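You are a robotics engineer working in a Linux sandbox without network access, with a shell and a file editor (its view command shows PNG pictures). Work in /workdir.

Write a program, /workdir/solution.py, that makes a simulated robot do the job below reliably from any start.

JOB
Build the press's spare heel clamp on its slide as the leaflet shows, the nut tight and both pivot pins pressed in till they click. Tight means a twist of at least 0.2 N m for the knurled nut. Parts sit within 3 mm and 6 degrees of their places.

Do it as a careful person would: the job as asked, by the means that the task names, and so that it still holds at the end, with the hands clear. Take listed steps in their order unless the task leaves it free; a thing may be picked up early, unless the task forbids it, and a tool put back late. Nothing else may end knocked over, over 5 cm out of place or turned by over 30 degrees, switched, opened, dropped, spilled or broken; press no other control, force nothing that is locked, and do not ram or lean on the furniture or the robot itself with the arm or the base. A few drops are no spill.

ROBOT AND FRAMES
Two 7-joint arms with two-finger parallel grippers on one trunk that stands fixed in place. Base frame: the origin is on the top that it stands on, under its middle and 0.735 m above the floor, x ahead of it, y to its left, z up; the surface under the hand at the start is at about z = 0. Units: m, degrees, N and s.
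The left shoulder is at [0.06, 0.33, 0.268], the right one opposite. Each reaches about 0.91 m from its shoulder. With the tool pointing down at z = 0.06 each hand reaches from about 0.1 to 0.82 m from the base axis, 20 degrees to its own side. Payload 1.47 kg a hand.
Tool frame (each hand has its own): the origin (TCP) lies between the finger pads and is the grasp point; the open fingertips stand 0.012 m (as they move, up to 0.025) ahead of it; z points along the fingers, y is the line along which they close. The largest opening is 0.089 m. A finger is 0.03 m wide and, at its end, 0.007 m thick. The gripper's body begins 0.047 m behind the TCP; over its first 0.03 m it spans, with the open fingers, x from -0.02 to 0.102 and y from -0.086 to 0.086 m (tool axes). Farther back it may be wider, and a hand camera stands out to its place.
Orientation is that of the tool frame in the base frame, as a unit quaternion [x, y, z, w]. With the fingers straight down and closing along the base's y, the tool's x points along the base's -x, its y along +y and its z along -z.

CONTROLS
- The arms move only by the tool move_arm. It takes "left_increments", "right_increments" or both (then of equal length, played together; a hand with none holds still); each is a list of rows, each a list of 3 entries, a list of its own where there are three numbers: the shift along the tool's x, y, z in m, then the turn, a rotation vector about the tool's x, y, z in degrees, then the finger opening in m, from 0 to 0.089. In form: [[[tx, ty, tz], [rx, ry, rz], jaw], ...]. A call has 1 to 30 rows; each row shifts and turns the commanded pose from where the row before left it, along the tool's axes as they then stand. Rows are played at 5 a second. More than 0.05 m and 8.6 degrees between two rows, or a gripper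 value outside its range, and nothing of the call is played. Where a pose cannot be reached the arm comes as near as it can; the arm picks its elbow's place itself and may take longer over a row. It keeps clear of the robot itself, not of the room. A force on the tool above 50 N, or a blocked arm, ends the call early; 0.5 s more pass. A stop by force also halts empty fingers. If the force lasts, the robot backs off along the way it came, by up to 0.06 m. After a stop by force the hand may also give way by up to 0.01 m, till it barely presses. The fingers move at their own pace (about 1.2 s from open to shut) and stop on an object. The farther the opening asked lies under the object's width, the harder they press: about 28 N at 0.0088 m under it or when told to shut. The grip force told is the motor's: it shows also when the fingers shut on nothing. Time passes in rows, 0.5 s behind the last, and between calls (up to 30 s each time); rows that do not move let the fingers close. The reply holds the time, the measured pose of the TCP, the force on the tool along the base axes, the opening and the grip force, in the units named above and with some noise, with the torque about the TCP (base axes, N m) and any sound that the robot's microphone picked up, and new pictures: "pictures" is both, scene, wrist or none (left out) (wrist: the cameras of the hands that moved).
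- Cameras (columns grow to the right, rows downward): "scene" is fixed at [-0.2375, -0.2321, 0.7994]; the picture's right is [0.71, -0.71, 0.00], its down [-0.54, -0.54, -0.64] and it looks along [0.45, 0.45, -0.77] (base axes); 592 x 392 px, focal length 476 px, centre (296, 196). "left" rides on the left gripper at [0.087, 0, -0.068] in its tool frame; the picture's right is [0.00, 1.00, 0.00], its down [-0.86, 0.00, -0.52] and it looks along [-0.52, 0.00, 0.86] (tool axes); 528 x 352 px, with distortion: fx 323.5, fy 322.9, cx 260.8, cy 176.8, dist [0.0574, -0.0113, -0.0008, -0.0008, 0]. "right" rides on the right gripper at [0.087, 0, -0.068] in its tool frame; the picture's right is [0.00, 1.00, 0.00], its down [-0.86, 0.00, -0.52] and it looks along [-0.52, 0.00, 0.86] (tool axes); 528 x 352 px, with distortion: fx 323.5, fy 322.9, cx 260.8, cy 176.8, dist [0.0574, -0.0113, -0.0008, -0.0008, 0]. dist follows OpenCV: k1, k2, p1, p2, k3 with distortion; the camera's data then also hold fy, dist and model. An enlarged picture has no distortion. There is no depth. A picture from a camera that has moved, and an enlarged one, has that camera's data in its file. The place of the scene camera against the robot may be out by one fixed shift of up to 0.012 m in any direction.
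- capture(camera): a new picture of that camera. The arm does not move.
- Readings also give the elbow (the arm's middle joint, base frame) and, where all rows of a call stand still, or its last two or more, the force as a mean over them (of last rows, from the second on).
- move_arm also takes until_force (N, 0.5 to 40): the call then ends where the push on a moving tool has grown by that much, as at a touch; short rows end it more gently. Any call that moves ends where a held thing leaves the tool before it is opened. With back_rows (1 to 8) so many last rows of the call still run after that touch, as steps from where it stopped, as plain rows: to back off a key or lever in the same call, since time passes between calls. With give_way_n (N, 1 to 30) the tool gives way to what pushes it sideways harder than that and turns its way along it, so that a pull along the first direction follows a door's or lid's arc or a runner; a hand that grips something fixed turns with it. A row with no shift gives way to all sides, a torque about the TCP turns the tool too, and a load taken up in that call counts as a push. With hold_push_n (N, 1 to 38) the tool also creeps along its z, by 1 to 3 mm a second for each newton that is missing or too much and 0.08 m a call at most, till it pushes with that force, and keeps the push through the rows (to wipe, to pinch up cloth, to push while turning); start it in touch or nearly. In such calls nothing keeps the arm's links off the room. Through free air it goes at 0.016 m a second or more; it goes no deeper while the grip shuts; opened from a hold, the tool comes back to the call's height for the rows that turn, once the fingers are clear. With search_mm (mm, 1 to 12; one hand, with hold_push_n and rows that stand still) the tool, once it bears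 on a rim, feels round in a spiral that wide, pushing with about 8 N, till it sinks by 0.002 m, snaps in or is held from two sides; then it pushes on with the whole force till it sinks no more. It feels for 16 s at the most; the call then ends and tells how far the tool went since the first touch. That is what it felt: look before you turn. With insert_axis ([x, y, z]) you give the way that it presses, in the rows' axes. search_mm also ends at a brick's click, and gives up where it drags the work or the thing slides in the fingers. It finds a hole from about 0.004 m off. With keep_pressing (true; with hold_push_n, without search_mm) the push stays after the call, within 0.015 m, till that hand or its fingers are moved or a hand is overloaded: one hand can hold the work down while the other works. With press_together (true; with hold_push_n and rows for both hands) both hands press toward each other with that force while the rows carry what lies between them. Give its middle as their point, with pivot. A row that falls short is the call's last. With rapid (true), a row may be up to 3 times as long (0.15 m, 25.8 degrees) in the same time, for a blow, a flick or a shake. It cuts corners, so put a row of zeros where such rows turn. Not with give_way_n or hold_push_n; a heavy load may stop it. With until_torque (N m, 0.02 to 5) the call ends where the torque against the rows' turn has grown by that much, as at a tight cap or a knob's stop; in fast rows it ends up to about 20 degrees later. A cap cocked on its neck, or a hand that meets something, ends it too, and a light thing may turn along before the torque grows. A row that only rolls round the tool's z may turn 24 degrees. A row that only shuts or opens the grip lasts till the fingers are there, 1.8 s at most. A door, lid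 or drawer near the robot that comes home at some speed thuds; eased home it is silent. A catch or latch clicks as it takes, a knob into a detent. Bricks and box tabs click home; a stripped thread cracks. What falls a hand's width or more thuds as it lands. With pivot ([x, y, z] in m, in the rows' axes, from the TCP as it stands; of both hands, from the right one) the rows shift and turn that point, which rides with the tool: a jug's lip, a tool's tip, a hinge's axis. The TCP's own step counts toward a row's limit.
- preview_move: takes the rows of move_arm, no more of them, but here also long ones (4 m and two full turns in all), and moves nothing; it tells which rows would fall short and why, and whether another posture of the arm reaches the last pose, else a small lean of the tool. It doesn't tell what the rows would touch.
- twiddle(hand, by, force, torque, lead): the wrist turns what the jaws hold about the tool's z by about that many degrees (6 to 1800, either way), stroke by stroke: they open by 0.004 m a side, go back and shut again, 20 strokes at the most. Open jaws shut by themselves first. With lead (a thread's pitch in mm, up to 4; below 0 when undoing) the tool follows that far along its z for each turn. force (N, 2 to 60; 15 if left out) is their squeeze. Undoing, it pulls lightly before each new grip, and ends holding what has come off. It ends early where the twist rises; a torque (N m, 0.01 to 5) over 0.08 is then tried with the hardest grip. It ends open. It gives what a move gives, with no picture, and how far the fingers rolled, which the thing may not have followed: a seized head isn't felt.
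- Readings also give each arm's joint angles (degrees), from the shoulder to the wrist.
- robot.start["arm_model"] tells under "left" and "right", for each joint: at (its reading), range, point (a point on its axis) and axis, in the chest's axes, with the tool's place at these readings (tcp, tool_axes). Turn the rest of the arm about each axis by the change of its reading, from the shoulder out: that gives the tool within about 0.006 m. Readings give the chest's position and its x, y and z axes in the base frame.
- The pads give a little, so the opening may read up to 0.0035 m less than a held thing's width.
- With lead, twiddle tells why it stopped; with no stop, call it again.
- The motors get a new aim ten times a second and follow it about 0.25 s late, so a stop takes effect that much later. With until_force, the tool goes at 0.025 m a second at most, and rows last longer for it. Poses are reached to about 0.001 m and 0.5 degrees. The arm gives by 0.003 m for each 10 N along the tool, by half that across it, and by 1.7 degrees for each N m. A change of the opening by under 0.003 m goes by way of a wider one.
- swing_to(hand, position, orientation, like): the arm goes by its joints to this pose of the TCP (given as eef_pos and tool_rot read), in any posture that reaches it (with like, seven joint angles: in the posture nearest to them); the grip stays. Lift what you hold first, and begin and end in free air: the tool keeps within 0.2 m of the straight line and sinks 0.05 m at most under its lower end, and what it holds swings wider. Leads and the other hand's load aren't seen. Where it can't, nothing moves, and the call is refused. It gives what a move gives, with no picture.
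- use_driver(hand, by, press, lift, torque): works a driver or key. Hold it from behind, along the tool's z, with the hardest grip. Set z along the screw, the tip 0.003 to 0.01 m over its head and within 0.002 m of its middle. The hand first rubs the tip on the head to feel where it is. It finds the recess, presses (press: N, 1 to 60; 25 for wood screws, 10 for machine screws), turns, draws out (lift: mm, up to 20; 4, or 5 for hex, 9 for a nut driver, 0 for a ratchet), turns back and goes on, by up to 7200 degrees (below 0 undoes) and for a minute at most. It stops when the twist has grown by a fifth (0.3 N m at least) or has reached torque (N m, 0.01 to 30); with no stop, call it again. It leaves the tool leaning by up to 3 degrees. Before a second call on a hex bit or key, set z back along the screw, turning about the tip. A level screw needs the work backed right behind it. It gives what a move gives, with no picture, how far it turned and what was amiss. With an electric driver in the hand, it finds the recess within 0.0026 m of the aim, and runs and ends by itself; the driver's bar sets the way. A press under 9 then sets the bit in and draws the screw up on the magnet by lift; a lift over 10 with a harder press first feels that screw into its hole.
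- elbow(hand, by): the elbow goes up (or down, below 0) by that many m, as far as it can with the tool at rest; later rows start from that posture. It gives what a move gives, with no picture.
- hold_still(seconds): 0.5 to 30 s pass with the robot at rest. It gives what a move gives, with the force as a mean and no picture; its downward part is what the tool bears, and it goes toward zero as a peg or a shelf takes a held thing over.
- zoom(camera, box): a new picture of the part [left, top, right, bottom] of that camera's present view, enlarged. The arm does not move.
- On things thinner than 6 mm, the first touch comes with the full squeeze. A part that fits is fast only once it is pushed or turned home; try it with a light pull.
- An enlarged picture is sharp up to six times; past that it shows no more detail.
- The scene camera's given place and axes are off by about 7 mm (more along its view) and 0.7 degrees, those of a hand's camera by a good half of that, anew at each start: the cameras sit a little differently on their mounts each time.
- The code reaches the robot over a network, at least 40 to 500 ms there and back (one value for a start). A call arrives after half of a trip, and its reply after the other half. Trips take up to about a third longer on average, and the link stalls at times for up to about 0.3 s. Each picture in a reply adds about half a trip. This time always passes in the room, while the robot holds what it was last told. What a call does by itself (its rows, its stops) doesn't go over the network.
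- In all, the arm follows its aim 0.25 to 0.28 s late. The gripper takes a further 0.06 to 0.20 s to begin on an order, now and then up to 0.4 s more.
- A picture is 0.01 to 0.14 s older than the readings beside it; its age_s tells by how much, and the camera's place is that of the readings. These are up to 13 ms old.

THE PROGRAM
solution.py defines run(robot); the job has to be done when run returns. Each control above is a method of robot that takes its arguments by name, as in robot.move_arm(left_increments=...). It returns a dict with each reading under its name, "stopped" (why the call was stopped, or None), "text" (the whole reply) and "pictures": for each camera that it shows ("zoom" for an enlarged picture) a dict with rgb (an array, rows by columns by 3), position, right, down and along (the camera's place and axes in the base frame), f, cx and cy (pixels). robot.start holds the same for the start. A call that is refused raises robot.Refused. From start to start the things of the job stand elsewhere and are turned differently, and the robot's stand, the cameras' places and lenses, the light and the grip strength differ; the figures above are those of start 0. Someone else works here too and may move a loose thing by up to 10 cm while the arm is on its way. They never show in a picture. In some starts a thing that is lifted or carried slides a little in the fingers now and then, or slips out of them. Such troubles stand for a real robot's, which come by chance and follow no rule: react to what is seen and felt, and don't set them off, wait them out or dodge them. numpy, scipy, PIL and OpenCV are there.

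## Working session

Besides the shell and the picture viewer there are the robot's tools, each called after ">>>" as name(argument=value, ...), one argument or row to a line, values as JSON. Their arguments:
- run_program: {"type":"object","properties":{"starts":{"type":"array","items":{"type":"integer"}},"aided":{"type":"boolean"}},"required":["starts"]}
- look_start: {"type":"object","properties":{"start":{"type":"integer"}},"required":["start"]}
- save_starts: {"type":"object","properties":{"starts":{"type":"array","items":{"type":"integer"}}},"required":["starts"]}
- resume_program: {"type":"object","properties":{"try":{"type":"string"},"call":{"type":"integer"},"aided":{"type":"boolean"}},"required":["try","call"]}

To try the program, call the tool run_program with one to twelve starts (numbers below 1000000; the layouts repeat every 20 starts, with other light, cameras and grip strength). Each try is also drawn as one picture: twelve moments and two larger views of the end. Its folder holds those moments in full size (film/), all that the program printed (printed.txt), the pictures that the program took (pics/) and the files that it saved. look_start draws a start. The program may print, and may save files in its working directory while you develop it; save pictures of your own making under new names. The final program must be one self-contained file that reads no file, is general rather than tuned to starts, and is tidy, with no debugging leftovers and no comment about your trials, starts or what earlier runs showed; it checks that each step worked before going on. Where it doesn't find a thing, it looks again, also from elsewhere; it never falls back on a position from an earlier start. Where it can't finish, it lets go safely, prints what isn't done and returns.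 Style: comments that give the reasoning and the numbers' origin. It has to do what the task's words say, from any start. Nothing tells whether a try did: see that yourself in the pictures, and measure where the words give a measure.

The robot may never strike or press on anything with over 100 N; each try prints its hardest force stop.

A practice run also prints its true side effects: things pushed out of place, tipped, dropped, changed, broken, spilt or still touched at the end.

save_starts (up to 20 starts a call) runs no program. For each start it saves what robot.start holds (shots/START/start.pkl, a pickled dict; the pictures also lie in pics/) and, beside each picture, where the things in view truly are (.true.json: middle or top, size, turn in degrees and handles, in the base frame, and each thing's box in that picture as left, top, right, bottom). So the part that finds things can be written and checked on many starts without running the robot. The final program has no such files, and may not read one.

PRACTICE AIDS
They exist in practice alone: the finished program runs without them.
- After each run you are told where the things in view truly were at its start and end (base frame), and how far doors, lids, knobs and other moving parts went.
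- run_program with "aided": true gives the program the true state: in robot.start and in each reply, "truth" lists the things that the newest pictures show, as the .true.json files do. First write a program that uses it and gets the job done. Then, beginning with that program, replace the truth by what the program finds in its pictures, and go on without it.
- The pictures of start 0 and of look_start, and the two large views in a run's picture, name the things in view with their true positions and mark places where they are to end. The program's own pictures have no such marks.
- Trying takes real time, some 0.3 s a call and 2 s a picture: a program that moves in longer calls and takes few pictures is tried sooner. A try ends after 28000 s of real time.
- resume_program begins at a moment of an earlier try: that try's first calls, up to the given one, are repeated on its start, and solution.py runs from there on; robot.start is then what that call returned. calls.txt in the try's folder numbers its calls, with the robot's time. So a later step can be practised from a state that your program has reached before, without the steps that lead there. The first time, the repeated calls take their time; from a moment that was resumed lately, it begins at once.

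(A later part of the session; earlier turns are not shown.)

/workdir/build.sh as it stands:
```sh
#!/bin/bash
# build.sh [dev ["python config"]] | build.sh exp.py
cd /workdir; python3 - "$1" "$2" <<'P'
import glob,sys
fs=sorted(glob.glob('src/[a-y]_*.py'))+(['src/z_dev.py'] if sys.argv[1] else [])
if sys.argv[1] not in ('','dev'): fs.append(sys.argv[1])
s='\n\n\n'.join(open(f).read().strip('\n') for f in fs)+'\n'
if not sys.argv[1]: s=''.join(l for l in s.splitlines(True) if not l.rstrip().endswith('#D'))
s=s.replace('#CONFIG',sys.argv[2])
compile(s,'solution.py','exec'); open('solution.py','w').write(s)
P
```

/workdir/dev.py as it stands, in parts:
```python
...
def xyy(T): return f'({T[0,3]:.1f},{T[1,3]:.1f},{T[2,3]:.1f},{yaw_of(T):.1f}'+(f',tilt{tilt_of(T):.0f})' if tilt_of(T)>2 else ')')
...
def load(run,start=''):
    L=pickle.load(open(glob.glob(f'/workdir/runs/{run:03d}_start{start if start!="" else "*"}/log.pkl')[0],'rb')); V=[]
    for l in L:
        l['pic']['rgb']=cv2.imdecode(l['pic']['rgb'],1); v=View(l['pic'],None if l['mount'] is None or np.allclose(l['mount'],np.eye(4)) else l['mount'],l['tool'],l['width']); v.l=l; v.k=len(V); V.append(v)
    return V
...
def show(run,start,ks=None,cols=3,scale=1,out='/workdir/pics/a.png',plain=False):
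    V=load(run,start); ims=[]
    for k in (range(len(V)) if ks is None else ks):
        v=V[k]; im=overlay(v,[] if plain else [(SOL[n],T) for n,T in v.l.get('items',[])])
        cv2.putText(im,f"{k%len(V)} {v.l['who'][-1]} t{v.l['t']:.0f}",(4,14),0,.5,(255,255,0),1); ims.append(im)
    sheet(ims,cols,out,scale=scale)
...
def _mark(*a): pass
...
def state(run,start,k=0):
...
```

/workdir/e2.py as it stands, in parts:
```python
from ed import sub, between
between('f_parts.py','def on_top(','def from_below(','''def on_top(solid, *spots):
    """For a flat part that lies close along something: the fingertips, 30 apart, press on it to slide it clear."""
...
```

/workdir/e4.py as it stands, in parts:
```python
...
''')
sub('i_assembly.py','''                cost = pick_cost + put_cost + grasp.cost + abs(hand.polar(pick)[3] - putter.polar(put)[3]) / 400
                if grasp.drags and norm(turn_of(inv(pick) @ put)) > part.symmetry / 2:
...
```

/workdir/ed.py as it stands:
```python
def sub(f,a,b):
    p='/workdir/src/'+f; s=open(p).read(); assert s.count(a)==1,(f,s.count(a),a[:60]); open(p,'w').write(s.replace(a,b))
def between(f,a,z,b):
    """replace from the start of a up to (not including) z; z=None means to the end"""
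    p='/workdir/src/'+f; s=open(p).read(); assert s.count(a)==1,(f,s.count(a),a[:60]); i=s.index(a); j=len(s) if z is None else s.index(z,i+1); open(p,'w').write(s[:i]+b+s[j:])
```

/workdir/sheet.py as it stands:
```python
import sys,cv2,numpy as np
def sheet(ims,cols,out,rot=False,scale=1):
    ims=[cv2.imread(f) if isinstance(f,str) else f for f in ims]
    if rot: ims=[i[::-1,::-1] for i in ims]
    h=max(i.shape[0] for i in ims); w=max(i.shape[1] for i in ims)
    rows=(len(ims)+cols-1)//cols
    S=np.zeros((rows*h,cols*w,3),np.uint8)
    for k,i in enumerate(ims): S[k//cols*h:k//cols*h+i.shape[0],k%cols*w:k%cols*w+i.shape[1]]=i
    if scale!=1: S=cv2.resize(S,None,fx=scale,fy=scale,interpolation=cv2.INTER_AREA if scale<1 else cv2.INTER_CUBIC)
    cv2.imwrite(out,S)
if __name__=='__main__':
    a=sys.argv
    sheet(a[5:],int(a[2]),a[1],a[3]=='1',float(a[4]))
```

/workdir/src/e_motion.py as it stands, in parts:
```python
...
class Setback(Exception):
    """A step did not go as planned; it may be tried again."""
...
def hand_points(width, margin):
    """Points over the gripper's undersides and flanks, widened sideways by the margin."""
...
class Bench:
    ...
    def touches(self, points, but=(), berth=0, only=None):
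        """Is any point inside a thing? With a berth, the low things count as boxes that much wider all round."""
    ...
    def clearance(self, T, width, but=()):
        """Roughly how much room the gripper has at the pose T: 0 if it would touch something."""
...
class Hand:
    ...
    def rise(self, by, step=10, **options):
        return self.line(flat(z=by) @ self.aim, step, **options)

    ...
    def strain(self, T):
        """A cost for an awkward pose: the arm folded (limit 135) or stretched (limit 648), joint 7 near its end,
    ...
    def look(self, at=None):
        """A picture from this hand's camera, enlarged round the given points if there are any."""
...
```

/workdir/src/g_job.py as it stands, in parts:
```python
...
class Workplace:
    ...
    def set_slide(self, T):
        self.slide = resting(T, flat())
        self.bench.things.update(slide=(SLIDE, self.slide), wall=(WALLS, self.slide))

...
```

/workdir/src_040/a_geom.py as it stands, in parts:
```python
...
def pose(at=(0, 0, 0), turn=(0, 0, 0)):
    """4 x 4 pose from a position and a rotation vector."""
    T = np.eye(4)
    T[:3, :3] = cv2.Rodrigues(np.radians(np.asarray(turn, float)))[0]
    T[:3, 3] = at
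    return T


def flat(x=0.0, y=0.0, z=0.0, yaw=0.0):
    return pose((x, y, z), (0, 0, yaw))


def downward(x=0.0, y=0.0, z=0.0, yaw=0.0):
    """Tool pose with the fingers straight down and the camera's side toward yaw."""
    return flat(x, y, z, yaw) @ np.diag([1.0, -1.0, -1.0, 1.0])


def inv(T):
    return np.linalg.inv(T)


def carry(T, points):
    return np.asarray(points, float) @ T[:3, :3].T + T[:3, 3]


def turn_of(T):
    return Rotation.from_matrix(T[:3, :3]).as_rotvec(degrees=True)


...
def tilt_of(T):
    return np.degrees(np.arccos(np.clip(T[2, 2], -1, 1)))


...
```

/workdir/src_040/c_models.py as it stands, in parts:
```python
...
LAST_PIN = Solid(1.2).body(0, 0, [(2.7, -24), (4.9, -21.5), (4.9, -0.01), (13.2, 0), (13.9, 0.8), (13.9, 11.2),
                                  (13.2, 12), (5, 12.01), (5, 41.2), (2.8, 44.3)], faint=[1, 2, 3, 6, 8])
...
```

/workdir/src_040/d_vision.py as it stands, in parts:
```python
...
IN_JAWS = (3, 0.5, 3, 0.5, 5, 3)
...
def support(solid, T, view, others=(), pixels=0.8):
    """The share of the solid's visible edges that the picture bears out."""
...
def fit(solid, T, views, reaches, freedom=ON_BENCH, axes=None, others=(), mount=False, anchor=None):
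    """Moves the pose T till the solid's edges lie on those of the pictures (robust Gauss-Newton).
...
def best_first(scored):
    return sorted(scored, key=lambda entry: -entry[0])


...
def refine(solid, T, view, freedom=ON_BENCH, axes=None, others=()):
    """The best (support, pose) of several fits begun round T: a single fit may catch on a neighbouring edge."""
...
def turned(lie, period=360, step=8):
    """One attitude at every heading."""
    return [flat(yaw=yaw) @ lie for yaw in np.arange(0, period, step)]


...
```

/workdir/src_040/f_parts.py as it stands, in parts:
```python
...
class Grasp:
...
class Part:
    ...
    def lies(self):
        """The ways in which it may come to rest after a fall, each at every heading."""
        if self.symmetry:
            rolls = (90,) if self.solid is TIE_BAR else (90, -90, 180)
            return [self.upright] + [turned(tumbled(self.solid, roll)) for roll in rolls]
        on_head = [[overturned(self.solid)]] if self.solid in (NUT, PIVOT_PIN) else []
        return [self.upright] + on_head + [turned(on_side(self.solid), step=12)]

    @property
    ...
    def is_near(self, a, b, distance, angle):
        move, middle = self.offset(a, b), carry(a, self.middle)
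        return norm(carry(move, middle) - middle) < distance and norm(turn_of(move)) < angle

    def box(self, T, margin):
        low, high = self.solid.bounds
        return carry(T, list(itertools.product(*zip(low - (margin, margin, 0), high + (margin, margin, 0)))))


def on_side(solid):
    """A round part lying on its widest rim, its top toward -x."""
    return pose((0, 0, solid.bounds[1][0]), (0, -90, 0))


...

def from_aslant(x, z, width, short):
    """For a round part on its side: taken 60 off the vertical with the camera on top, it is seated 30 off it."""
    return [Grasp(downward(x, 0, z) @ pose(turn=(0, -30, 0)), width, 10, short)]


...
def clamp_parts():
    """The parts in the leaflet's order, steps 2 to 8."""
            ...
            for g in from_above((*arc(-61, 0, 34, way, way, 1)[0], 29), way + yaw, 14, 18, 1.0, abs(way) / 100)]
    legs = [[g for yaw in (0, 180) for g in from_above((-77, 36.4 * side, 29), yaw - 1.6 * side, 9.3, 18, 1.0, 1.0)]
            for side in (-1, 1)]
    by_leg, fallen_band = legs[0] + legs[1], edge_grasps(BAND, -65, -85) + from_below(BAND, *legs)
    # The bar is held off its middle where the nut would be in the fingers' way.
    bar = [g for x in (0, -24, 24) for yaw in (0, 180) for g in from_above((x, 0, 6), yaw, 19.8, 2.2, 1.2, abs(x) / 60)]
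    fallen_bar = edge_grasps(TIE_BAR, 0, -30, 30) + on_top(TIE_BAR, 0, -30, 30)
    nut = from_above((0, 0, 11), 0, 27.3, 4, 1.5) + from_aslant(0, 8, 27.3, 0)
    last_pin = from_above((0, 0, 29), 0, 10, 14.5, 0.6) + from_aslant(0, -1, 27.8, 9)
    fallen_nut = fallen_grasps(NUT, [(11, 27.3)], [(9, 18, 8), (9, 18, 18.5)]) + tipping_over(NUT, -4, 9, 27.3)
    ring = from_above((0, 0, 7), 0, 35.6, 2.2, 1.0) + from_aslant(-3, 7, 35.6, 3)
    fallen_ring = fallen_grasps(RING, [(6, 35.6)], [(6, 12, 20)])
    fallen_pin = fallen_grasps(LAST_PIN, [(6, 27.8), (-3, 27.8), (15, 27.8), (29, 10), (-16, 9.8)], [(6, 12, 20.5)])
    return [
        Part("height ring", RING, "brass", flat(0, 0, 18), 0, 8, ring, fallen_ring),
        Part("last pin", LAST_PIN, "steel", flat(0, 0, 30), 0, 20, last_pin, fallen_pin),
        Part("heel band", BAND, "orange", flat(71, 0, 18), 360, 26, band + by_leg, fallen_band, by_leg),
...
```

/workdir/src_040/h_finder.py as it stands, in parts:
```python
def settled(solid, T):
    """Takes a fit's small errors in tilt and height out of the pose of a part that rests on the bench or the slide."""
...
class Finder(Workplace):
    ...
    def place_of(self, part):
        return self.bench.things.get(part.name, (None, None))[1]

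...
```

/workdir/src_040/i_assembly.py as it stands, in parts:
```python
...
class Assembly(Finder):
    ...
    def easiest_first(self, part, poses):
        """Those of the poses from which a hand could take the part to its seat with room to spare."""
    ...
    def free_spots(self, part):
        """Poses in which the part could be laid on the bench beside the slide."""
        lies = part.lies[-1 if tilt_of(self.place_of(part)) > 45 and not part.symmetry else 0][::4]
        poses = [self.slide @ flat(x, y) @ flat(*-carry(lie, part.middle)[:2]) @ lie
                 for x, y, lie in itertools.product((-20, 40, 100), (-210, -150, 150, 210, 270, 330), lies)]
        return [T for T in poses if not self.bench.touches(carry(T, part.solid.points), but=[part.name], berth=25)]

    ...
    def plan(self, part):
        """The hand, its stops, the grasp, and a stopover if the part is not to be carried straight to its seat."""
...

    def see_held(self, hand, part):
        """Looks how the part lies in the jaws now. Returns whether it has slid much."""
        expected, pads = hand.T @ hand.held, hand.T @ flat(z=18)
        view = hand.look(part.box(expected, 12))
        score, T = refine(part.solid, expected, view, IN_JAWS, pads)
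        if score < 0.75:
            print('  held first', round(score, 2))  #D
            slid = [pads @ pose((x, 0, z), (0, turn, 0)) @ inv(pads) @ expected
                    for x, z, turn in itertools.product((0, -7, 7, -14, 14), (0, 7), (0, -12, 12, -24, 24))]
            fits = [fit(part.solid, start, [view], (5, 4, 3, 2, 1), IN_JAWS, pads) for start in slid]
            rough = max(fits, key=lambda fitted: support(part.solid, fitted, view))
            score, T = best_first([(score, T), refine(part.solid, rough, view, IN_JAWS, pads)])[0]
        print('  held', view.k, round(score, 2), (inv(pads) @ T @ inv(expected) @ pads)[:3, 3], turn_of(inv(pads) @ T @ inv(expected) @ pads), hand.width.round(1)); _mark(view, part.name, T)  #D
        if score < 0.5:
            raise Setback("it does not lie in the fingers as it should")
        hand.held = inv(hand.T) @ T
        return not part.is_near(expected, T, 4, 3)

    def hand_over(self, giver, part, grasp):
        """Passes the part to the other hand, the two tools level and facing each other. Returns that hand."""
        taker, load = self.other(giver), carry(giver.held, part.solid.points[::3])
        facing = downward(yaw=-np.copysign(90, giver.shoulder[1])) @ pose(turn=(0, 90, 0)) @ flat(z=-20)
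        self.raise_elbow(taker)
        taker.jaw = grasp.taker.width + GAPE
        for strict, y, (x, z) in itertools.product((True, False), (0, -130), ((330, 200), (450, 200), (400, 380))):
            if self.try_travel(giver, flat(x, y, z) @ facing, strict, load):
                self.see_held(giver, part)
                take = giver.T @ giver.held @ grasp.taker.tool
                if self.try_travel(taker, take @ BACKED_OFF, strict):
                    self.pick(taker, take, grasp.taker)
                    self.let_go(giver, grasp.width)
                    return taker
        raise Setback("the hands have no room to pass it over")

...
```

```bash
cd /workdir && python3 why.py 41 142:3 142:5 142:7 2>&1 | tail -40 | cut -c1-260; cat src/h_finder.py
```

```text
## 142 3 last pin (123.6,-53.1,14.9,-65.8,tilt96) 96 slide frame (-96.8,-188.1,14.9,-65.9,tilt96) [('left', False, array([-80., 385., 147., -80.]), array([  66.,  -10.,    6.,  143.,   23.,   49., -103.])), ('right', True, array([-29., 408., 331.,  71.]), arra
left picks [56, 57, 58, 59] puts [0, 1, 2, 3, 4, 5]
right picks [56, 57, 58, 59] puts [0, 1, 2, 3, 4, 5]
  stopover (263.5,-84.5,13.9,-72.0,tilt90) False
  choose left 4.22 4.22 True [array([-80., 378.,  45., -77., -13.,  -9.]), array([-64., 456.,  45., -98.,   0.,   0.])]
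  time 1.2
## 142 5 last pin (263.2,-82.6,14.8,-71.9,tilt95) 95 slide frame (42.8,-217.7,14.8,-71.9,tilt95) [('left', False, array([-61., 474., 143.,  41.]), array([ 58.,   7.,   2., 124.,  -0.,  50.,  41.])), ('right', True, array([-29., 408., 331.,  71.]), array([ -4.,
left picks [6, 7, 8, 9, 10, 16, 17, 18, 19, 20, 26, 27, 28, 29, 30, 37, 39, 40, 46, 47, 48, 49, 50, 55, 56, 57, 58, 59, 60, 61] puts [0, 1, 2, 3, 4, 5]
right picks [6, 7, 8, 9, 10, 11, 12, 13, 14, 15, 16, 17, 18, 19, 20, 21, 22, 23, 24, 25, 26, 27, 28, 29, 30, 31, 32, 33, 34, 35, 37, 39, 40, 43, 44, 45, 46, 47, 48, 49, 50, 51, 52, 53, 54, 55, 56, 57, 58, 59, 60, 61] puts [0, 1, 2, 3, 4, 5]
  stopover (255.3,-83.7,13.9,-120.0,tilt90) False
  choose left 0.94 0.94 True [array([-64., 475.,  30.,  -8.,  -1.,  -5.]), array([-66., 467.,  28., -54.,  -0.,   0.])]
  time 1.5
## 142 7 last pin (259.1,-81.0,14.7,-120.3,tilt94) 94 slide frame (38.7,-216.1,14.7,-120.3,tilt94) [('left', False, array([-60., 466., 143.,  60.]), array([ 48.,   6.,  12., 125.,  -2.,  50.,  61.])), ('right', True, array([-29., 408., 331.,  71.]), array([ -4
left picks [6, 7, 8, 9, 10, 11, 12, 13, 14, 15, 16, 17, 18, 19, 20, 21, 22, 23, 24, 25, 26, 27, 28, 29, 30, 31, 32, 33, 34, 35, 37, 38, 39, 40, 42, 43, 44, 45, 46, 47, 48, 49, 50, 51, 52, 53, 54, 55, 56, 57, 58, 59, 60, 61] puts [0, 1, 2, 3, 4, 5]
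right picks [11, 12, 13, 14, 15, 21, 22, 23, 24, 25, 31, 32, 33, 34, 35, 42, 43, 44, 45, 51, 52, 53, 54, 55, 56, 57, 58, 59, 60, 61] puts [0, 1, 2, 3, 4, 5]
  stopover (263.5,-84.5,13.9,-72.0,tilt90) False
  choose left 0.95 0.95 True [array([-64., 458.,  29., -56.,  -4.,  -2.]), array([-64., 465.,  28.,  -8.,   0.,   0.])]
  time 1.5
def settled(solid, T):
    """Takes a fit's small errors in tilt and height out of the pose of a part that rests on the bench or the slide."""
    T = resting(T, flat(z=T[2, 3])) if tilt_of(T) < 3 else T
    if not solid.prisms:
        T = T @ flat(yaw=np.degrees(np.arctan2(T[2, 1], T[2, 0])))  # a round part counts as having its y axis level
    lowest = carry(T, solid.points)[:, 2].min()
    return flat(z=-lowest if lowest < 2.5 else 18 - lowest if abs(lowest - 18) < 2.5 else 0) @ T


class Finder(Workplace):
    """Keeps track of where the parts are."""

    def __init__(self, robot):
        super().__init__(robot)
        self.parts = clamp_parts()

    def survey(self, retries=2):
        """Notes the slide, the leaflet behind it and the parts that lie on either side of it."""
        try:
            views = self.find_slide()
            further = (self.look_at(carry(self.slide, (150, y, 0)), 440, slant=0)[1] for y in (0, 130, -130))
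            if not any(self.find_leaflet(view) for view in itertools.chain(views, further)):
                self.bench.things["leaflet"] = (LEAFLET, self.slide @ flat(260) @ LEAFLET_UPRIGHT)  # at its nearest
            views = views[:1] + [self.look_at(carry(self.slide, (10, y, 0)), 420, slant=0)[1] for y in (290, -180)]
        except (Setback, self.robot.Refused):
            if not retries:
                raise
            return self.survey(retries - 1)
        for view, part in itertools.product(views, self.parts):
            self.sight(part, view)

    def place_of(self, part):
        return self.bench.things.get(part.name, (None, None))[1]

    def is_spoken_for(self, part, T, view):
        """Is what shows at T another part of that colour, the pin block, or a picture on the leaflet?"""
        alike = [carry(self.place_of(other), other.middle) for other in self.parts
                 if other is not part and other.colour == part.colour and other.name in self.bench.things]
        middle = carry(T, part.middle)
        return (any(norm(np.cross(at - middle, unit(view.eye - middle))) < 15 for at in alike)
                or self.bench.touches(T[None, :3, 3] + (0, 0, 5), only=["pin block"])
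                or self.bench.touches(np.linspace(middle, view.eye, 60), only=["leaflet"]))

    def guesses(self, part, view):
        """Lists of poses that the part may have, the likelier kinds first, each with a pose that gives its footing."""
        known = self.place_of(part)
        near, within = (carry(self.slide, (0, 60, 0)), 450) if known is None else (known[:3, 3], 130)
        if known is not None:
            yield known, [fit(part.solid, known, [view], (7, 5, 4), others=self.bench.around(part.name))]
        if part.is_pin:
            for score, block in find(PIN_BLOCK, "wood", turned(flat(), 180), view, near, within + 60)[:1]:
                if score > 0.75:
                    self.bench.things["pin block"] = (PIN_BLOCK, resting(block, flat()))
                holes = (0,) if part.solid is LAST_PIN else (-52, 52)
                yield flat(z=BLOCK_TOP), [block @ flat(x, 0, BLOCK_TOP) for x in holes]
        else:
            yield flat(), [T for _, T in find(part.solid, part.colour, part.upright, view, near, within)[:3]]

    def sight(self, part, view):
        """Looks in the picture for the part where it was, or standing as it should, and notes where it is."""
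        found = [(0, None)]
        for footing, guesses in self.guesses(part, view):
            for T in guesses:
                score, T = refine(part.solid, T, view, others=self.bench.around(part.name, T))
                if not self.is_spoken_for(part, T, view):
                    found = best_first(found + [(score, resting(T, footing))])
            if found[0][0] > 0.75:
                break
        score, T = found[0]
        if score > 0.3: print('  sight', view.k, part.name, round(score, 2), xyy(T)); _mark(view, part.name, T)  #D
        if score > part.proof:
            self.bench.things[part.name] = (part.solid, T)
        return score > part.proof

    def examine(self, part, guesses, eye):
        """Fits the part to two close pictures from different sides: it may lean on something, or lie on top of it.

        It lies somewhere on the line from the guesses to the eye that saw it."""
        middle, span = carry(guesses[0], part.middle), np.ptp(part.solid.points, axis=0).max() / 2 + 30
        hand, first = self.look_at(middle, 230, slant=10, span=span)
        if hand.mount_error is None:
            self.calibrate(hand)
            first.camera = first.stated @ hand.mount_error
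        twist = hand.polar(first.tool)[3]
        views = [first, self.look_at(middle, 230, [hand], 31, twist - np.copysign(90, twist), span=span)[1]]
        if not part.symmetry:  # a turned part looks much the same end for end
            guesses = guesses + [T @ pose(2 * part.middle, (180, 0, 0)) for T in guesses[:2]]
        score, T = fit_askew(part.solid, guesses, eye, views, self.bench.around(part.name, guesses[0]))
        print('  examine', first.k, part.name, round(score, 2), xyy(guesses[0]), xyy(T)); [_mark(v, part.name, T) for v in views]; _dump(self, guesses=guesses, eye=eye, ks=[v.k for v in views])  #D
        if score > part.proof and not self.is_spoken_for(part, T, first):
            self.bench.things[part.name] = (part.solid, settled(part.solid, T))
        return part.name in self.bench.things

    def suspects(self, part, view):
        """The likeliest spots in the picture at which the part may have come to rest, each as a few poses."""
        found, over_slide = [], carry(self.slide, (33, 0, 0))
        for lies in part.lies:
            found += find(part.solid, part.colour, lies, view)
            for level in (18, 54) if view.shows(view.project(carry(self.slide, SLIDE.points))).any() else ():
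                # On the slide, or on the band's rim.
                found += find(part.solid, part.colour, [flat(z=level) @ lie for lie in lies], view, over_slide, 120)
        print('  cands', view.k, [(round(float(s), 2), xyy(T)) for s, T in best_first(found)[:3]]); [_mark(view, part.name, T) for s, T in best_first(found)[:1]]  #D
        poses = [T for score, T in best_first(found) if score > 0.42 and not self.is_spoken_for(part, T, view)]
        while poses:
            spots = np.array([view.on_level(view.project(carry(T, part.middle)), 0) for T in poses])
            together = norm(spots - spots[0]) < 25
            yield list(itertools.compress(poses, together))[:5]
            poses = list(itertools.compress(poses, ~together))

    def locate(self, part):
        """Looks for the part where it was last seen, then all over the bench, and again from other sides."""
        self.bench.things.pop(part.name, None)
        seat = self.slide @ part.seat
        spots = [carry(self.slide, (x, y, 0)) for x, y in ((10, -180), (30, 0), (10, 290))]
        if part.last_seen is not None:
            spots.insert(0, part.last_seen * (1, 1, 0))
            if norm(carry(seat, part.solid.points)[:, :2] - part.last_seen[:2]).min() < 30:
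                with contextlib.suppress(Setback):
                    if self.examine(part, [seat], seat[:3, 3] + (0, 0, 1000)):
                        return
        for twist in (None, 80, -80):
            examined = []
            for spot in spots:
                with contextlib.suppress(Setback):
                    view = self.look_at(spot, 330, slant=10, twist=twist)[1]
                    if part.is_pin and self.sight(part, view):
                        return
                    for guesses in itertools.islice(self.suspects(part, view), 2):
                        if not any(part.is_near(guesses[0], old, 10, 25) for old in examined):
                            examined.append(guesses[0])
                            if self.examine(part, guesses, view.eye):
                                return
        raise Stuck(f"the {part.name} was not found")
```

```bash
cd /workdir && python3 -c "
from dev import *
show(41,142,[22,23,24,26,27,29])
from why import *
w,d=state(41,142,7); part=w.parts[1]; w.set_slide(w.slide)
g=part.grasps[5]; T=w.place_of(part)
for tilt in (-4,-2,0,2,4,6):
  T=flat(259,-81,0,-120)@on_side(LAST_PIN)@pose((0,0,6),(0,-tilt,0))@flat(z=-6)
  for spin in range(0,360,15):
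    tool=T@flat(yaw=spin)@g.tool
    if tool[2,2]<-.42: print(tilt,round(tilt_of(T)),spin,round(tool[2,2],2),[round(h.strain(tool),1) for h in w.hands],carry(inv(w.slide)@tool,(0,0,-200)).round(),round(carry(tool,hand_points(34.8,-1.5))[:,2].min(),1),w.bench.clearance(tool,34.8,but=[part.name]))
"; grep -h "examine.*last pin" runs/0[2-4]*/dbg.txt | awk '{print $5,$7}' | grep tilt | tr '\n' ' '
```

```text
-4 86 0 -0.56 [np.float64(0.1), inf] [131. -56. 139.] 2.4 8
-4 86 15 -0.54 [np.float64(0.1), np.float64(4.2)] [157. -70. 135.] -3.2 0
-4 86 30 -0.49 [np.float64(0.1), np.float64(3.5)] [181. -83. 124.] -8.9 0
-4 86 330 -0.49 [np.float64(0.2), inf] [ 83. -26. 124.] -8.9 0
-4 86 345 -0.54 [np.float64(0.2), inf] [106. -41. 135.] -3.2 0
-2 88 0 -0.53 [np.float64(0.1), inf] [134. -52. 133.] 2.3 0
-2 88 15 -0.51 [np.float64(0.1), np.float64(4.3)] [159. -66. 129.] -3.3 0
-2 88 30 -0.46 [np.float64(0.1), np.float64(3.5)] [183. -80. 118.] -11.2 0
-2 88 330 -0.46 [np.float64(0.2), inf] [ 85. -23. 118.] -11.2 0
-2 88 345 -0.51 [np.float64(0.2), inf] [108. -37. 129.] -3.3 0
0 90 0 -0.5 [np.float64(0.1), inf] [136. -48. 126.] 2.3 0
0 90 15 -0.48 [np.float64(0.1), np.float64(4.4)] [161. -63. 123.] -3.3 0
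0 90 30 -0.43 [np.float64(0.1), np.float64(3.6)] [184. -77. 111.] -13.6 0
0 90 330 -0.43 [np.float64(0.2), inf] [ 87. -20. 111.] -13.6 0
0 90 345 -0.48 [np.float64(0.2), inf] [110. -34. 123.] -3.3 0
2 92 0 -0.47 [np.float64(0.1), inf] [138. -45. 120.] 2.3 0
2 92 15 -0.45 [np.float64(0.1), np.float64(4.4)] [163. -60. 116.] -3.3 0
2 92 345 -0.45 [np.float64(0.2), inf] [112. -31. 116.] -3.3 0
4 94 0 -0.44 [np.float64(0.1), inf] [139. -42. 113.] 2.4 0
4 94 15 -0.42 [np.float64(0.1), np.float64(4.5)] [164. -57. 109.] -3.8 0
4 94 345 -0.42 [np.float64(0.2), inf] [114. -28. 109.] -3.8 0
0.73 (217.7,18.3,18.0,-40.2,tilt95) 0.63 (217.7,17.8,18.2,3.9,tilt95) 0.62 (217.5,17.9,16.7,-18.3,tilt98) 0.57 (207.4,21.6,16.1,170.2,tilt85) 0.64 (217.2,17.6,17.6,-12.4,tilt97) 0.61 (217.4,17.4,18.0,0.2,tilt97) 0.68 (218.2,17.9,18.3,-20.1,tilt95) 0.64 (217.3,17.9,17.0,-43.5,tilt97) 0.33 (220.1,-363.8,46.5,16.1,tilt142) 0.34 (213.0,-357.9,34.9,153.4,tilt60) 0.27 (158.4,1.4,43.5,115.6,tilt45) 0.23 (286.6,106.1,11.9,-86.7,tilt94) 0.14 (211.3,234.4,63.5,-11.3,tilt132) 0.37 (159.9,0.7,45.6,148.6,tilt46) 0.33 (153.2,49.2,42.7,160.6,tilt134) 0.32 (162.9,44.5,39.2,-70.8,tilt57) 0.38 (159.1,44.4,53.2,-89.3,tilt136) 0.32 (157.0,53.8,51.5,143.8,tilt129) 0.7 (183.1,-561.0,13.8,112.5,tilt96) 0.71 (325.7,-27.2,14.1,30.9,tilt95) 0.71 (327.4,-28.7,14.7,48.5,tilt96) 0.72 (325.3,-29.2,15.0,31.1,tilt96) 0.77 (326.2,-30.1,14.2,31.2,tilt96) 0.75 (326.5,-29.9,14.8,32.7,tilt96) 0.68 (327.0,-29.4,14.0,33.0,tilt96) 0.72 (326.4,-29.0,14.3,47.4,tilt96) 0.62 (208.1,-64.0,13.5,-148.2,tilt95) 0.74 (191.5,-59.3,14.2,129.2,tilt95) 0.7 (309.6,407.1,13.9,-100.6,tilt95) 0.65 (304.3,-293.6,13.6,134.6,tilt95) 0.66 (499.4,-244.9,14.0,61.4,tilt95) 0.67 (123.6,-53.1,12.4,-57.3,tilt96) 0.7 (263.2,-82.6,13.7,-94.3,tilt95) 0.65 (259.1,-81.0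,14.0,-120.1,tilt94) 0.69 (258.9,-81.3,14.0,-132.5,tilt94) 0.73 (258.9,-81.2,14.0,-120.2,tilt94) 0.69 (258.9,-81.2,13.3,-109.1,tilt94) 0.78 (259.0,-81.2,13.6,-131.8,tilt95) 
```

View /workdir/pics/a.png

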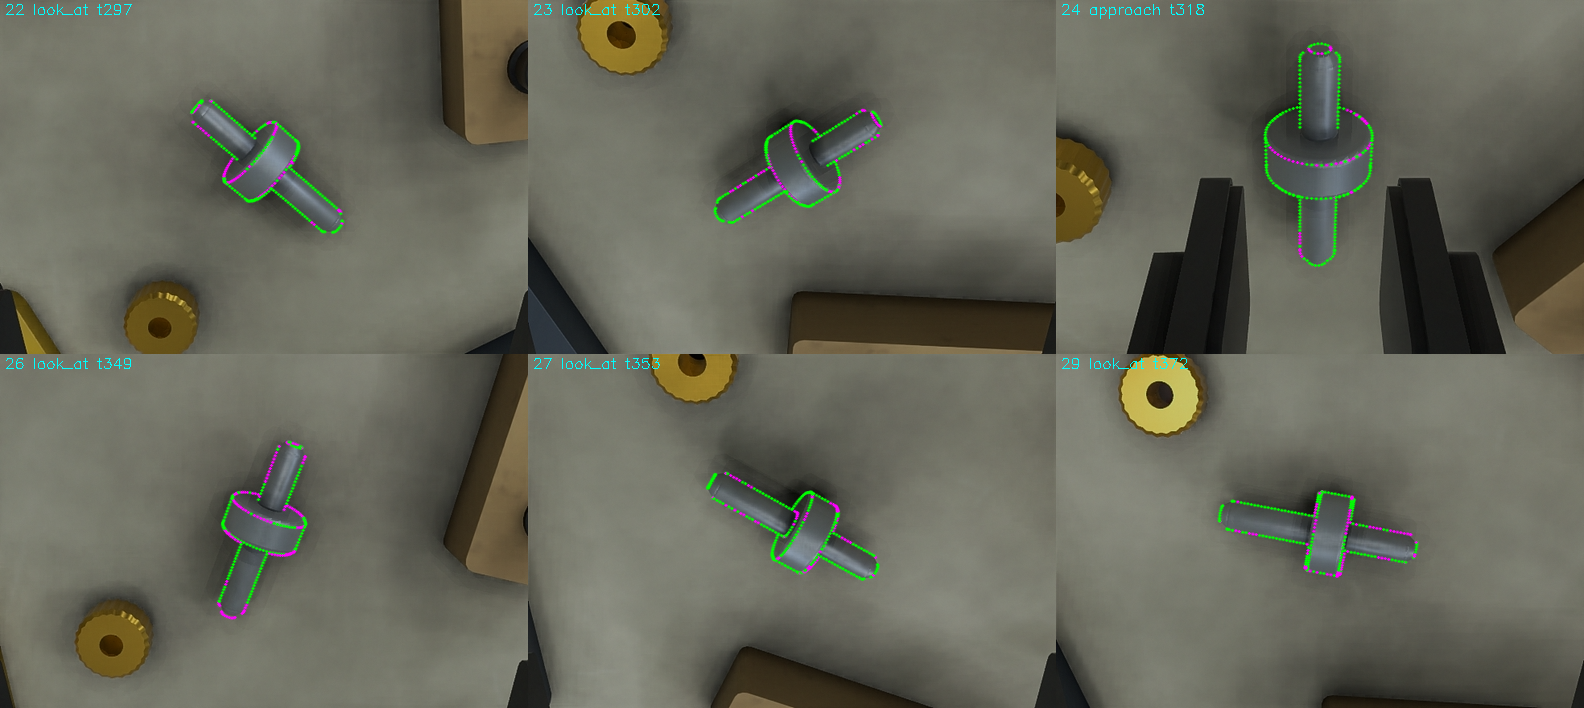

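```bash
cd /workdir && python3 - <<'E'
from ed import *
between('i_assembly.py','''    def see_held(self, hand, part):''','''    def hand_over(''','''    def see_held(self, hand, part):
        """Looks how the part lies in the jaws now. Returns whether it has slid much."""
        expected, pads = hand.T @ hand.held, hand.T @ flat(z=18)
        view = hand.look(part.box(expected, 12))
        score, T = refine(part.solid, expected, view, IN_JAWS, pads)
        if score < 0.75 or not part.is_near(expected, T, 4, 3):
            print('  held first', round(score, 2))  #D
            # A wide search may catch on what lies below. That shifts in a picture from higher up; the part does not.
            hand.rise(25)
            higher = hand.look(part.box(hand.T @ hand.held, 12))
            higher.camera = view.tool @ inv(higher.tool) @ higher.camera
            hand.rise(-25, 5, until_force=5)

            def borne_out(fitted):
                return min(support(part.solid, fitted, either) for either in (view, higher)), fitted

            slid = [pads @ pose((x, 0, z), (0, turn, 0)) @ inv(pads) @ expected
                    for x, z, turn in itertools.product((0, -7, 7, -14, 14), (0, 7), (0, -12, 12, -24, 24))]
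            fits = [fit(part.solid, start, [view], (5, 4, 3, 2, 1), IN_JAWS, pads) for start in slid]
            fits = [refine(part.solid, rough, view, IN_JAWS, pads)[1] for _, rough in best_first(map(borne_out, fits))[:3]]
            score, T = best_first(map(borne_out, [T] + fits))[0]
            print('  both', [round(support(part.solid, T, v), 2) for v in (view, higher)]); _mark(higher, part.name, higher.tool @ inv(view.tool) @ T)  #D
        print('  held', view.k, round(score, 2), (inv(pads) @ T @ inv(expected) @ pads)[:3, 3], turn_of(inv(pads) @ T @ inv(expected) @ pads), hand.width.round(1)); _mark(view, part.name, T)  #D
        if score < 0.5:
            raise Setback("it does not lie in the fingers as it should")
        hand.held = inv(view.tool) @ T
        return not part.is_near(expected, T, 4, 3)

''')
sub('i_assembly.py','''            fits = [refine(part.solid, rough, view, IN_JAWS, pads)[1] for _, rough in best_first(map(borne_out, fits))[:3]]
''','''            fits = [refine(part.solid, rough, view, IN_JAWS, pads)[1]
                    for _, rough in best_first(map(borne_out, fits))[:3]]
''')
sub('f_parts.py','''        return [self.upright] + on_head + [turned(on_side(self.solid), step=12)]
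''','''        dip = pose((0, 0, 0.9), (0, -5, 0)) if self.solid is LAST_PIN else flat()  # its long end hangs down
        return [self.upright] + on_head + [turned(dip @ on_side(self.solid), step=12)]
''')
sub('i_assembly.py','''        poses = [self.slide @ flat(x, y) @ flat(*-carry(lie, part.middle)[:2]) @ lie
                 for x, y, lie in itertools.product((-20, 40, 100), (-210, -150, 150, 210, 270, 330), lies)]
''','''        spots = itertools.product((-50, -20, 10, 40, 70, 100), (-210, -180, -150, 150, 180, 210, 270, 330))
        poses = [self.slide @ flat(*spot) @ flat(*-carry(lie, part.middle)[:2]) @ lie for spot in spots for lie in lies]
''')
E
python3 -c "
from dev import *
p=clamp_parts()[1]; T=p.lies[-1][0]; print(xyy(T),carry(T,p.solid.points)[:,2].min())
from why import *
for k in (3,5,7):
  w,d=state(41,142,k); part=w.parts[1]; w.set_slide(w.slide)
  t=time.time(); f=w.free_spots(part); print(len(f),[xyy(T) for T in w.easiest_first(part,f)],time.time()-t)
"; python3 why.py 41 142:3 142:5 142:7 2>&1 | grep -v picks| cut -c1-200
```

```text
(-1.2,0.0,14.7,0.0,tilt95) -0.06138514275539997
18 [] 0.40800976753234863
18 [] 0.3906712532043457
19 [] 0.37187981605529785
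## 142 3 last pin (123.6,-53.1,14.9,-65.8,tilt96) 96 slide frame (-96.8,-188.1,14.9,-65.9,tilt96) [('left', False, array([-80., 385., 147., -80.]), array([  66.,  -10.,    6.,  143.,   23.,   49., -10
   neither hand can get hold of it
  time 0.4
## 142 5 last pin (263.2,-82.6,14.8,-71.9,tilt95) 95 slide frame (42.8,-217.7,14.8,-71.9,tilt95) [('left', False, array([-61., 474., 143.,  41.]), array([ 58.,   7.,   2., 124.,  -0.,  50.,  41.])), (
   neither hand can get hold of it
  time 0.4
## 142 7 last pin (259.1,-81.0,14.7,-120.3,tilt94) 94 slide frame (38.7,-216.1,14.7,-120.3,tilt94) [('left', False, array([-60., 466., 143.,  60.]), array([ 48.,   6.,  12., 125.,  -2.,  50.,  61.])),
   neither hand can get hold of it
  time 0.4
```

```bash
cd /workdir && python3 - <<'E'
from ed import *
sub('f_parts.py','''def from_aslant(x, z, width, short):
    """For a round part on its side: taken 60 off the vertical with the camera on top, it is seated 30 off it."""
    return [Grasp(downward(x, 0, z) @ pose(turn=(0, -30, 0)), width, 10, short)]
''','''def from_aslant(x, z, width, short, lean=30):
    """For a round part on its side: taken 90 - lean off the vertical, camera on top, it is seated with that lean."""
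    return [Grasp(downward(x, 0, z) @ pose(turn=(0, -lean, 0)), width, 10, short)]
''')
sub('f_parts.py','''from_aslant(0, -1, 27.8, 9)''','''from_aslant(0, -1, 27.8, 11.5, 42)''')
E
python3 -c "
from why import *
for k in (3,5,7):
  w,d=state(41,142,k); part=w.parts[1]; w.set_slide(w.slide)
  t=time.time(); f=w.free_spots(part); print(len(f),[xyy(T) for T in w.easiest_first(part,f)],time.time()-t)
"; python3 why.py 41 142:3 142:5 142:7 2>&1 | grep -v picks| cut -c1-200
cat > stress2.py <<'E'
# fallen round parts anywhere: can the planner get them to the seat within 3 stopovers?
from stress import *
def job(a):
    run,s,k,seed=a; rng=np.random.default_rng(seed)
    w,d=state(run,s,k); part=next(p for p in w.parts if p.name==d['step']); w.set_slide(w.slide)
    if w.place_of(part) is None: return None
    T0=w.place_of(part); S=w.slide@part.seat
    for _ in range(100):
        u=rng.uniform(); xy=T0[:2,3]*u+S[:2,3]*(1-u)+rng.normal(0,35,2)
        T=flat(*xy,0,rng.uniform(0,360))@part.lies[-1][0]
        P=carry(T,part.solid.points); loc=carry(inv(w.slide),P)
        if -62<loc[:,0].mean()<128 and abs(loc[:,1].mean())<98: T=flat(z=18)@T; P=P+(0,0,18)
        if loc[:,0].min()>-175 and not w.bench.touches(P+(0,0,.5),but=[part.name]): break
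    else: return None
    path=[]; T1=T
    with contextlib.redirect_stdout(io.StringIO()):
      for _ in range(4):
        w.bench.things[part.name]=(part.solid,T)
        try: res=w.plan(part)
        except Setback: path.append('FAIL'); break
        if res[-1] is None: path.append('ok'); break
        path.append('via'); T=settled(part.solid,res[-1]); T=flat(*(T[:2,3]+rng.normal(0,3,2)),0,rng.normal(0,2))@flat(*-T[:2,3])@T
    return '-'.join(path),run,s,k,seed,part.name,T1,inv(w.slide)@T1
if __name__=='__main__':
    J=[]; seen=set()
    for d in sorted(glob.glob('runs/03[679]_start*')):
        run,s=int(d[5:8]),int(d.split('start')[1])
        if s%20 in seen or s in(78,129): continue
        seen.add(s%20)
        for k,x in enumerate(pickle.load(open(d+'/states.pkl','rb'))):
            if 'step' in x and any(n in x['step'] for n in sys.argv[3:]): J+=[(run,s,k,1000*s+10*k+i+int(sys.argv[2])) for i in range(int(sys.argv[1]))]
    with mp.Pool() as p: R=[r for r in p.map(job,J,1) if r]
    pickle.dump(R,open('stress.pkl','wb'))
    import collections; print(sorted(collections.Counter((r[5],r[0]) for r in R).items()))
    for r in R:
        if not r[0].endswith('ok'): print(r[0:6],xyy(r[6]),xyy(r[7]))
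E
nproc; time python3 stress2.py 4 0 "last pin"
```

```text
18 ['(263.5,-84.5,14.7,-72.0,tilt95)', '(255.3,-53.7,14.7,-120.0,tilt95)', '(255.4,-83.7,14.7,-120.0,tilt95)', '(161.8,411.0,14.7,144.0,tilt95)', '(160.1,402.9,14.7,-168.0,tilt95)', '(263.5,-84.5,14.7,-72.0,tilt95)', '(263.5,-54.5,14.7,-72.0,tilt95)', '(255.3,-53.7,14.7,-120.0,tilt95)', '(255.4,-83.7,14.7,-120.0,tilt95)', '(259.3,-34.8,14.7,96.0,tilt95)', '(259.3,-64.8,14.7,96.0,tilt95)', '(222.2,-9.0,14.7,144.0,tilt95)', '(252.2,-69.0,14.7,144.0,tilt95)'] 2.138029098510742
18 ['(263.5,-54.5,14.7,-72.0,tilt95)', '(255.4,-83.7,14.7,-120.0,tilt95)', '(255.3,-53.7,14.7,-120.0,tilt95)', '(161.8,411.0,14.7,144.0,tilt95)', '(160.1,402.9,14.7,-168.0,tilt95)', '(263.5,-84.5,14.7,-72.0,tilt95)', '(263.5,-54.5,14.7,-72.0,tilt95)', '(269.6,-79.0,14.7,-24.0,tilt95)', '(255.4,-83.7,14.7,-120.0,tilt95)', '(255.3,-53.7,14.7,-120.0,tilt95)', '(259.3,-64.8,14.7,96.0,tilt95)', '(259.3,-34.8,14.7,96.0,tilt95)', '(252.2,-69.0,14.7,144.0,tilt95)'] 1.6053142547607422
19 ['(255.4,-83.7,14.7,-120.0,tilt95)', '(255.3,-53.7,14.7,-120.0,tilt95)', '(161.8,411.0,14.7,144.0,tilt95)', '(160.1,402.9,14.7,-168.0,tilt95)', '(263.5,-84.5,14.7,-72.0,tilt95)', '(263.5,-54.5,14.7,-72.0,tilt95)', '(269.6,-79.0,14.7,-24.0,tilt95)', '(255.4,-83.7,14.7,-120.0,tilt95)', '(255.3,-53.7,14.7,-120.0,tilt95)', '(259.3,-64.8,14.7,96.0,tilt95)', '(259.3,-34.8,14.7,96.0,tilt95)', '(252.2,-69.0,14.7,144.0,tilt95)'] 1.7901690006256104
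## 142 3 last pin (123.6,-53.1,14.9,-65.8,tilt96) 96 slide frame (-96.8,-188.1,14.9,-65.9,tilt96) [('left', False, array([-80., 385., 147., -80.]), array([  66.,  -10.,    6.,  143.,   23.,   49., -10
  stopover (263.5,-84.5,14.7,-72.0,tilt95) False
  choose left 5.1 5.1 True [array([-80., 378.,  45., -77., -13.,  -9.]), array([-64., 453.,  46., -98.,  -1.,  -5.])]
  time 1.4
## 142 5 last pin (263.2,-82.6,14.8,-71.9,tilt95) 95 slide frame (42.8,-217.7,14.8,-71.9,tilt95) [('left', False, array([-61., 474., 143.,  41.]), array([ 58.,   7.,   2., 124.,  -0.,  50.,  41.])), (
   12.5 5 [-63. 441.  30.  -8.  -8. -52.] [-50. 269.  59.   5.  -4.  42.] ['ok', 'no route']
   12.5 5 [-63. 441.  30.  -8.  -8. -52.] [-51. 269.  59.  -9.   6.  42.] ['ok', 'no route']
   14.8 5 [  53.  331.   30. -125.  -43.   31.] [  69.  485.   59. -114.   38.  -17.] ['no route']
   14.9 5 [  53.  331.   30. -125.  -43.   31.] [ 69. 489.  59. -99.  41.  -7.] ['no route']
  choose left 12.58 12.48 False [array([-63., 441.,  30.,  -8.,  -8., -52.]), array([-49., 268.,  59.,  19., -14.,  40.])]
  time 0.7
## 142 7 last pin (259.1,-81.0,14.7,-120.3,tilt94) 94 slide frame (38.7,-216.1,14.7,-120.3,tilt94) [('left', False, array([-60., 466., 143.,  60.]), array([ 48.,   6.,  12., 125.,  -2.,  50.,  61.])),
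   12.6 5 [-62. 447.  30. -58. -44. -28.] [-50. 269.  59.   5.  -4.  42.] ['ok', 'ok']
   12.6 5 [-62. 447.  30. -58. -44. -28.] [-51. 269.  59.  -9.   6.  42.] ['ok', 'ok']
  choose left 12.72 12.72 True [array([-62., 447.,  30., -58., -44., -28.]), array([-51., 269.,  59.,  -9.,   6.,  42.])]
  time 0.1
2
[(('last pin', 'FAIL'), 2), (('last pin', 'ok'), 37), (('last pin', 'via-ok'), 36), (('last pin', 'via-via-ok'), 1)]
('FAIL', 36, 74, 1, 74012, 'last pin') (189.5,-381.9,14.7,161.2,tilt95) (-30.4,-116.4,14.7,161.2,tilt95)
('FAIL', 36, 74, 1, 74013, 'last pin') (179.3,-360.2,32.7,162.3,tilt95) (-40.6,-94.7,32.7,162.2,tilt95)
real	1m30.876s
user	2m58.271s
sys	0m0.138s
```

```bash
cd /workdir && ./build.sh dev "ONLY=['height ring','last pin']; DROP={'last pin':[(0.2,0.8)]}"
```

```text
(no output)
```

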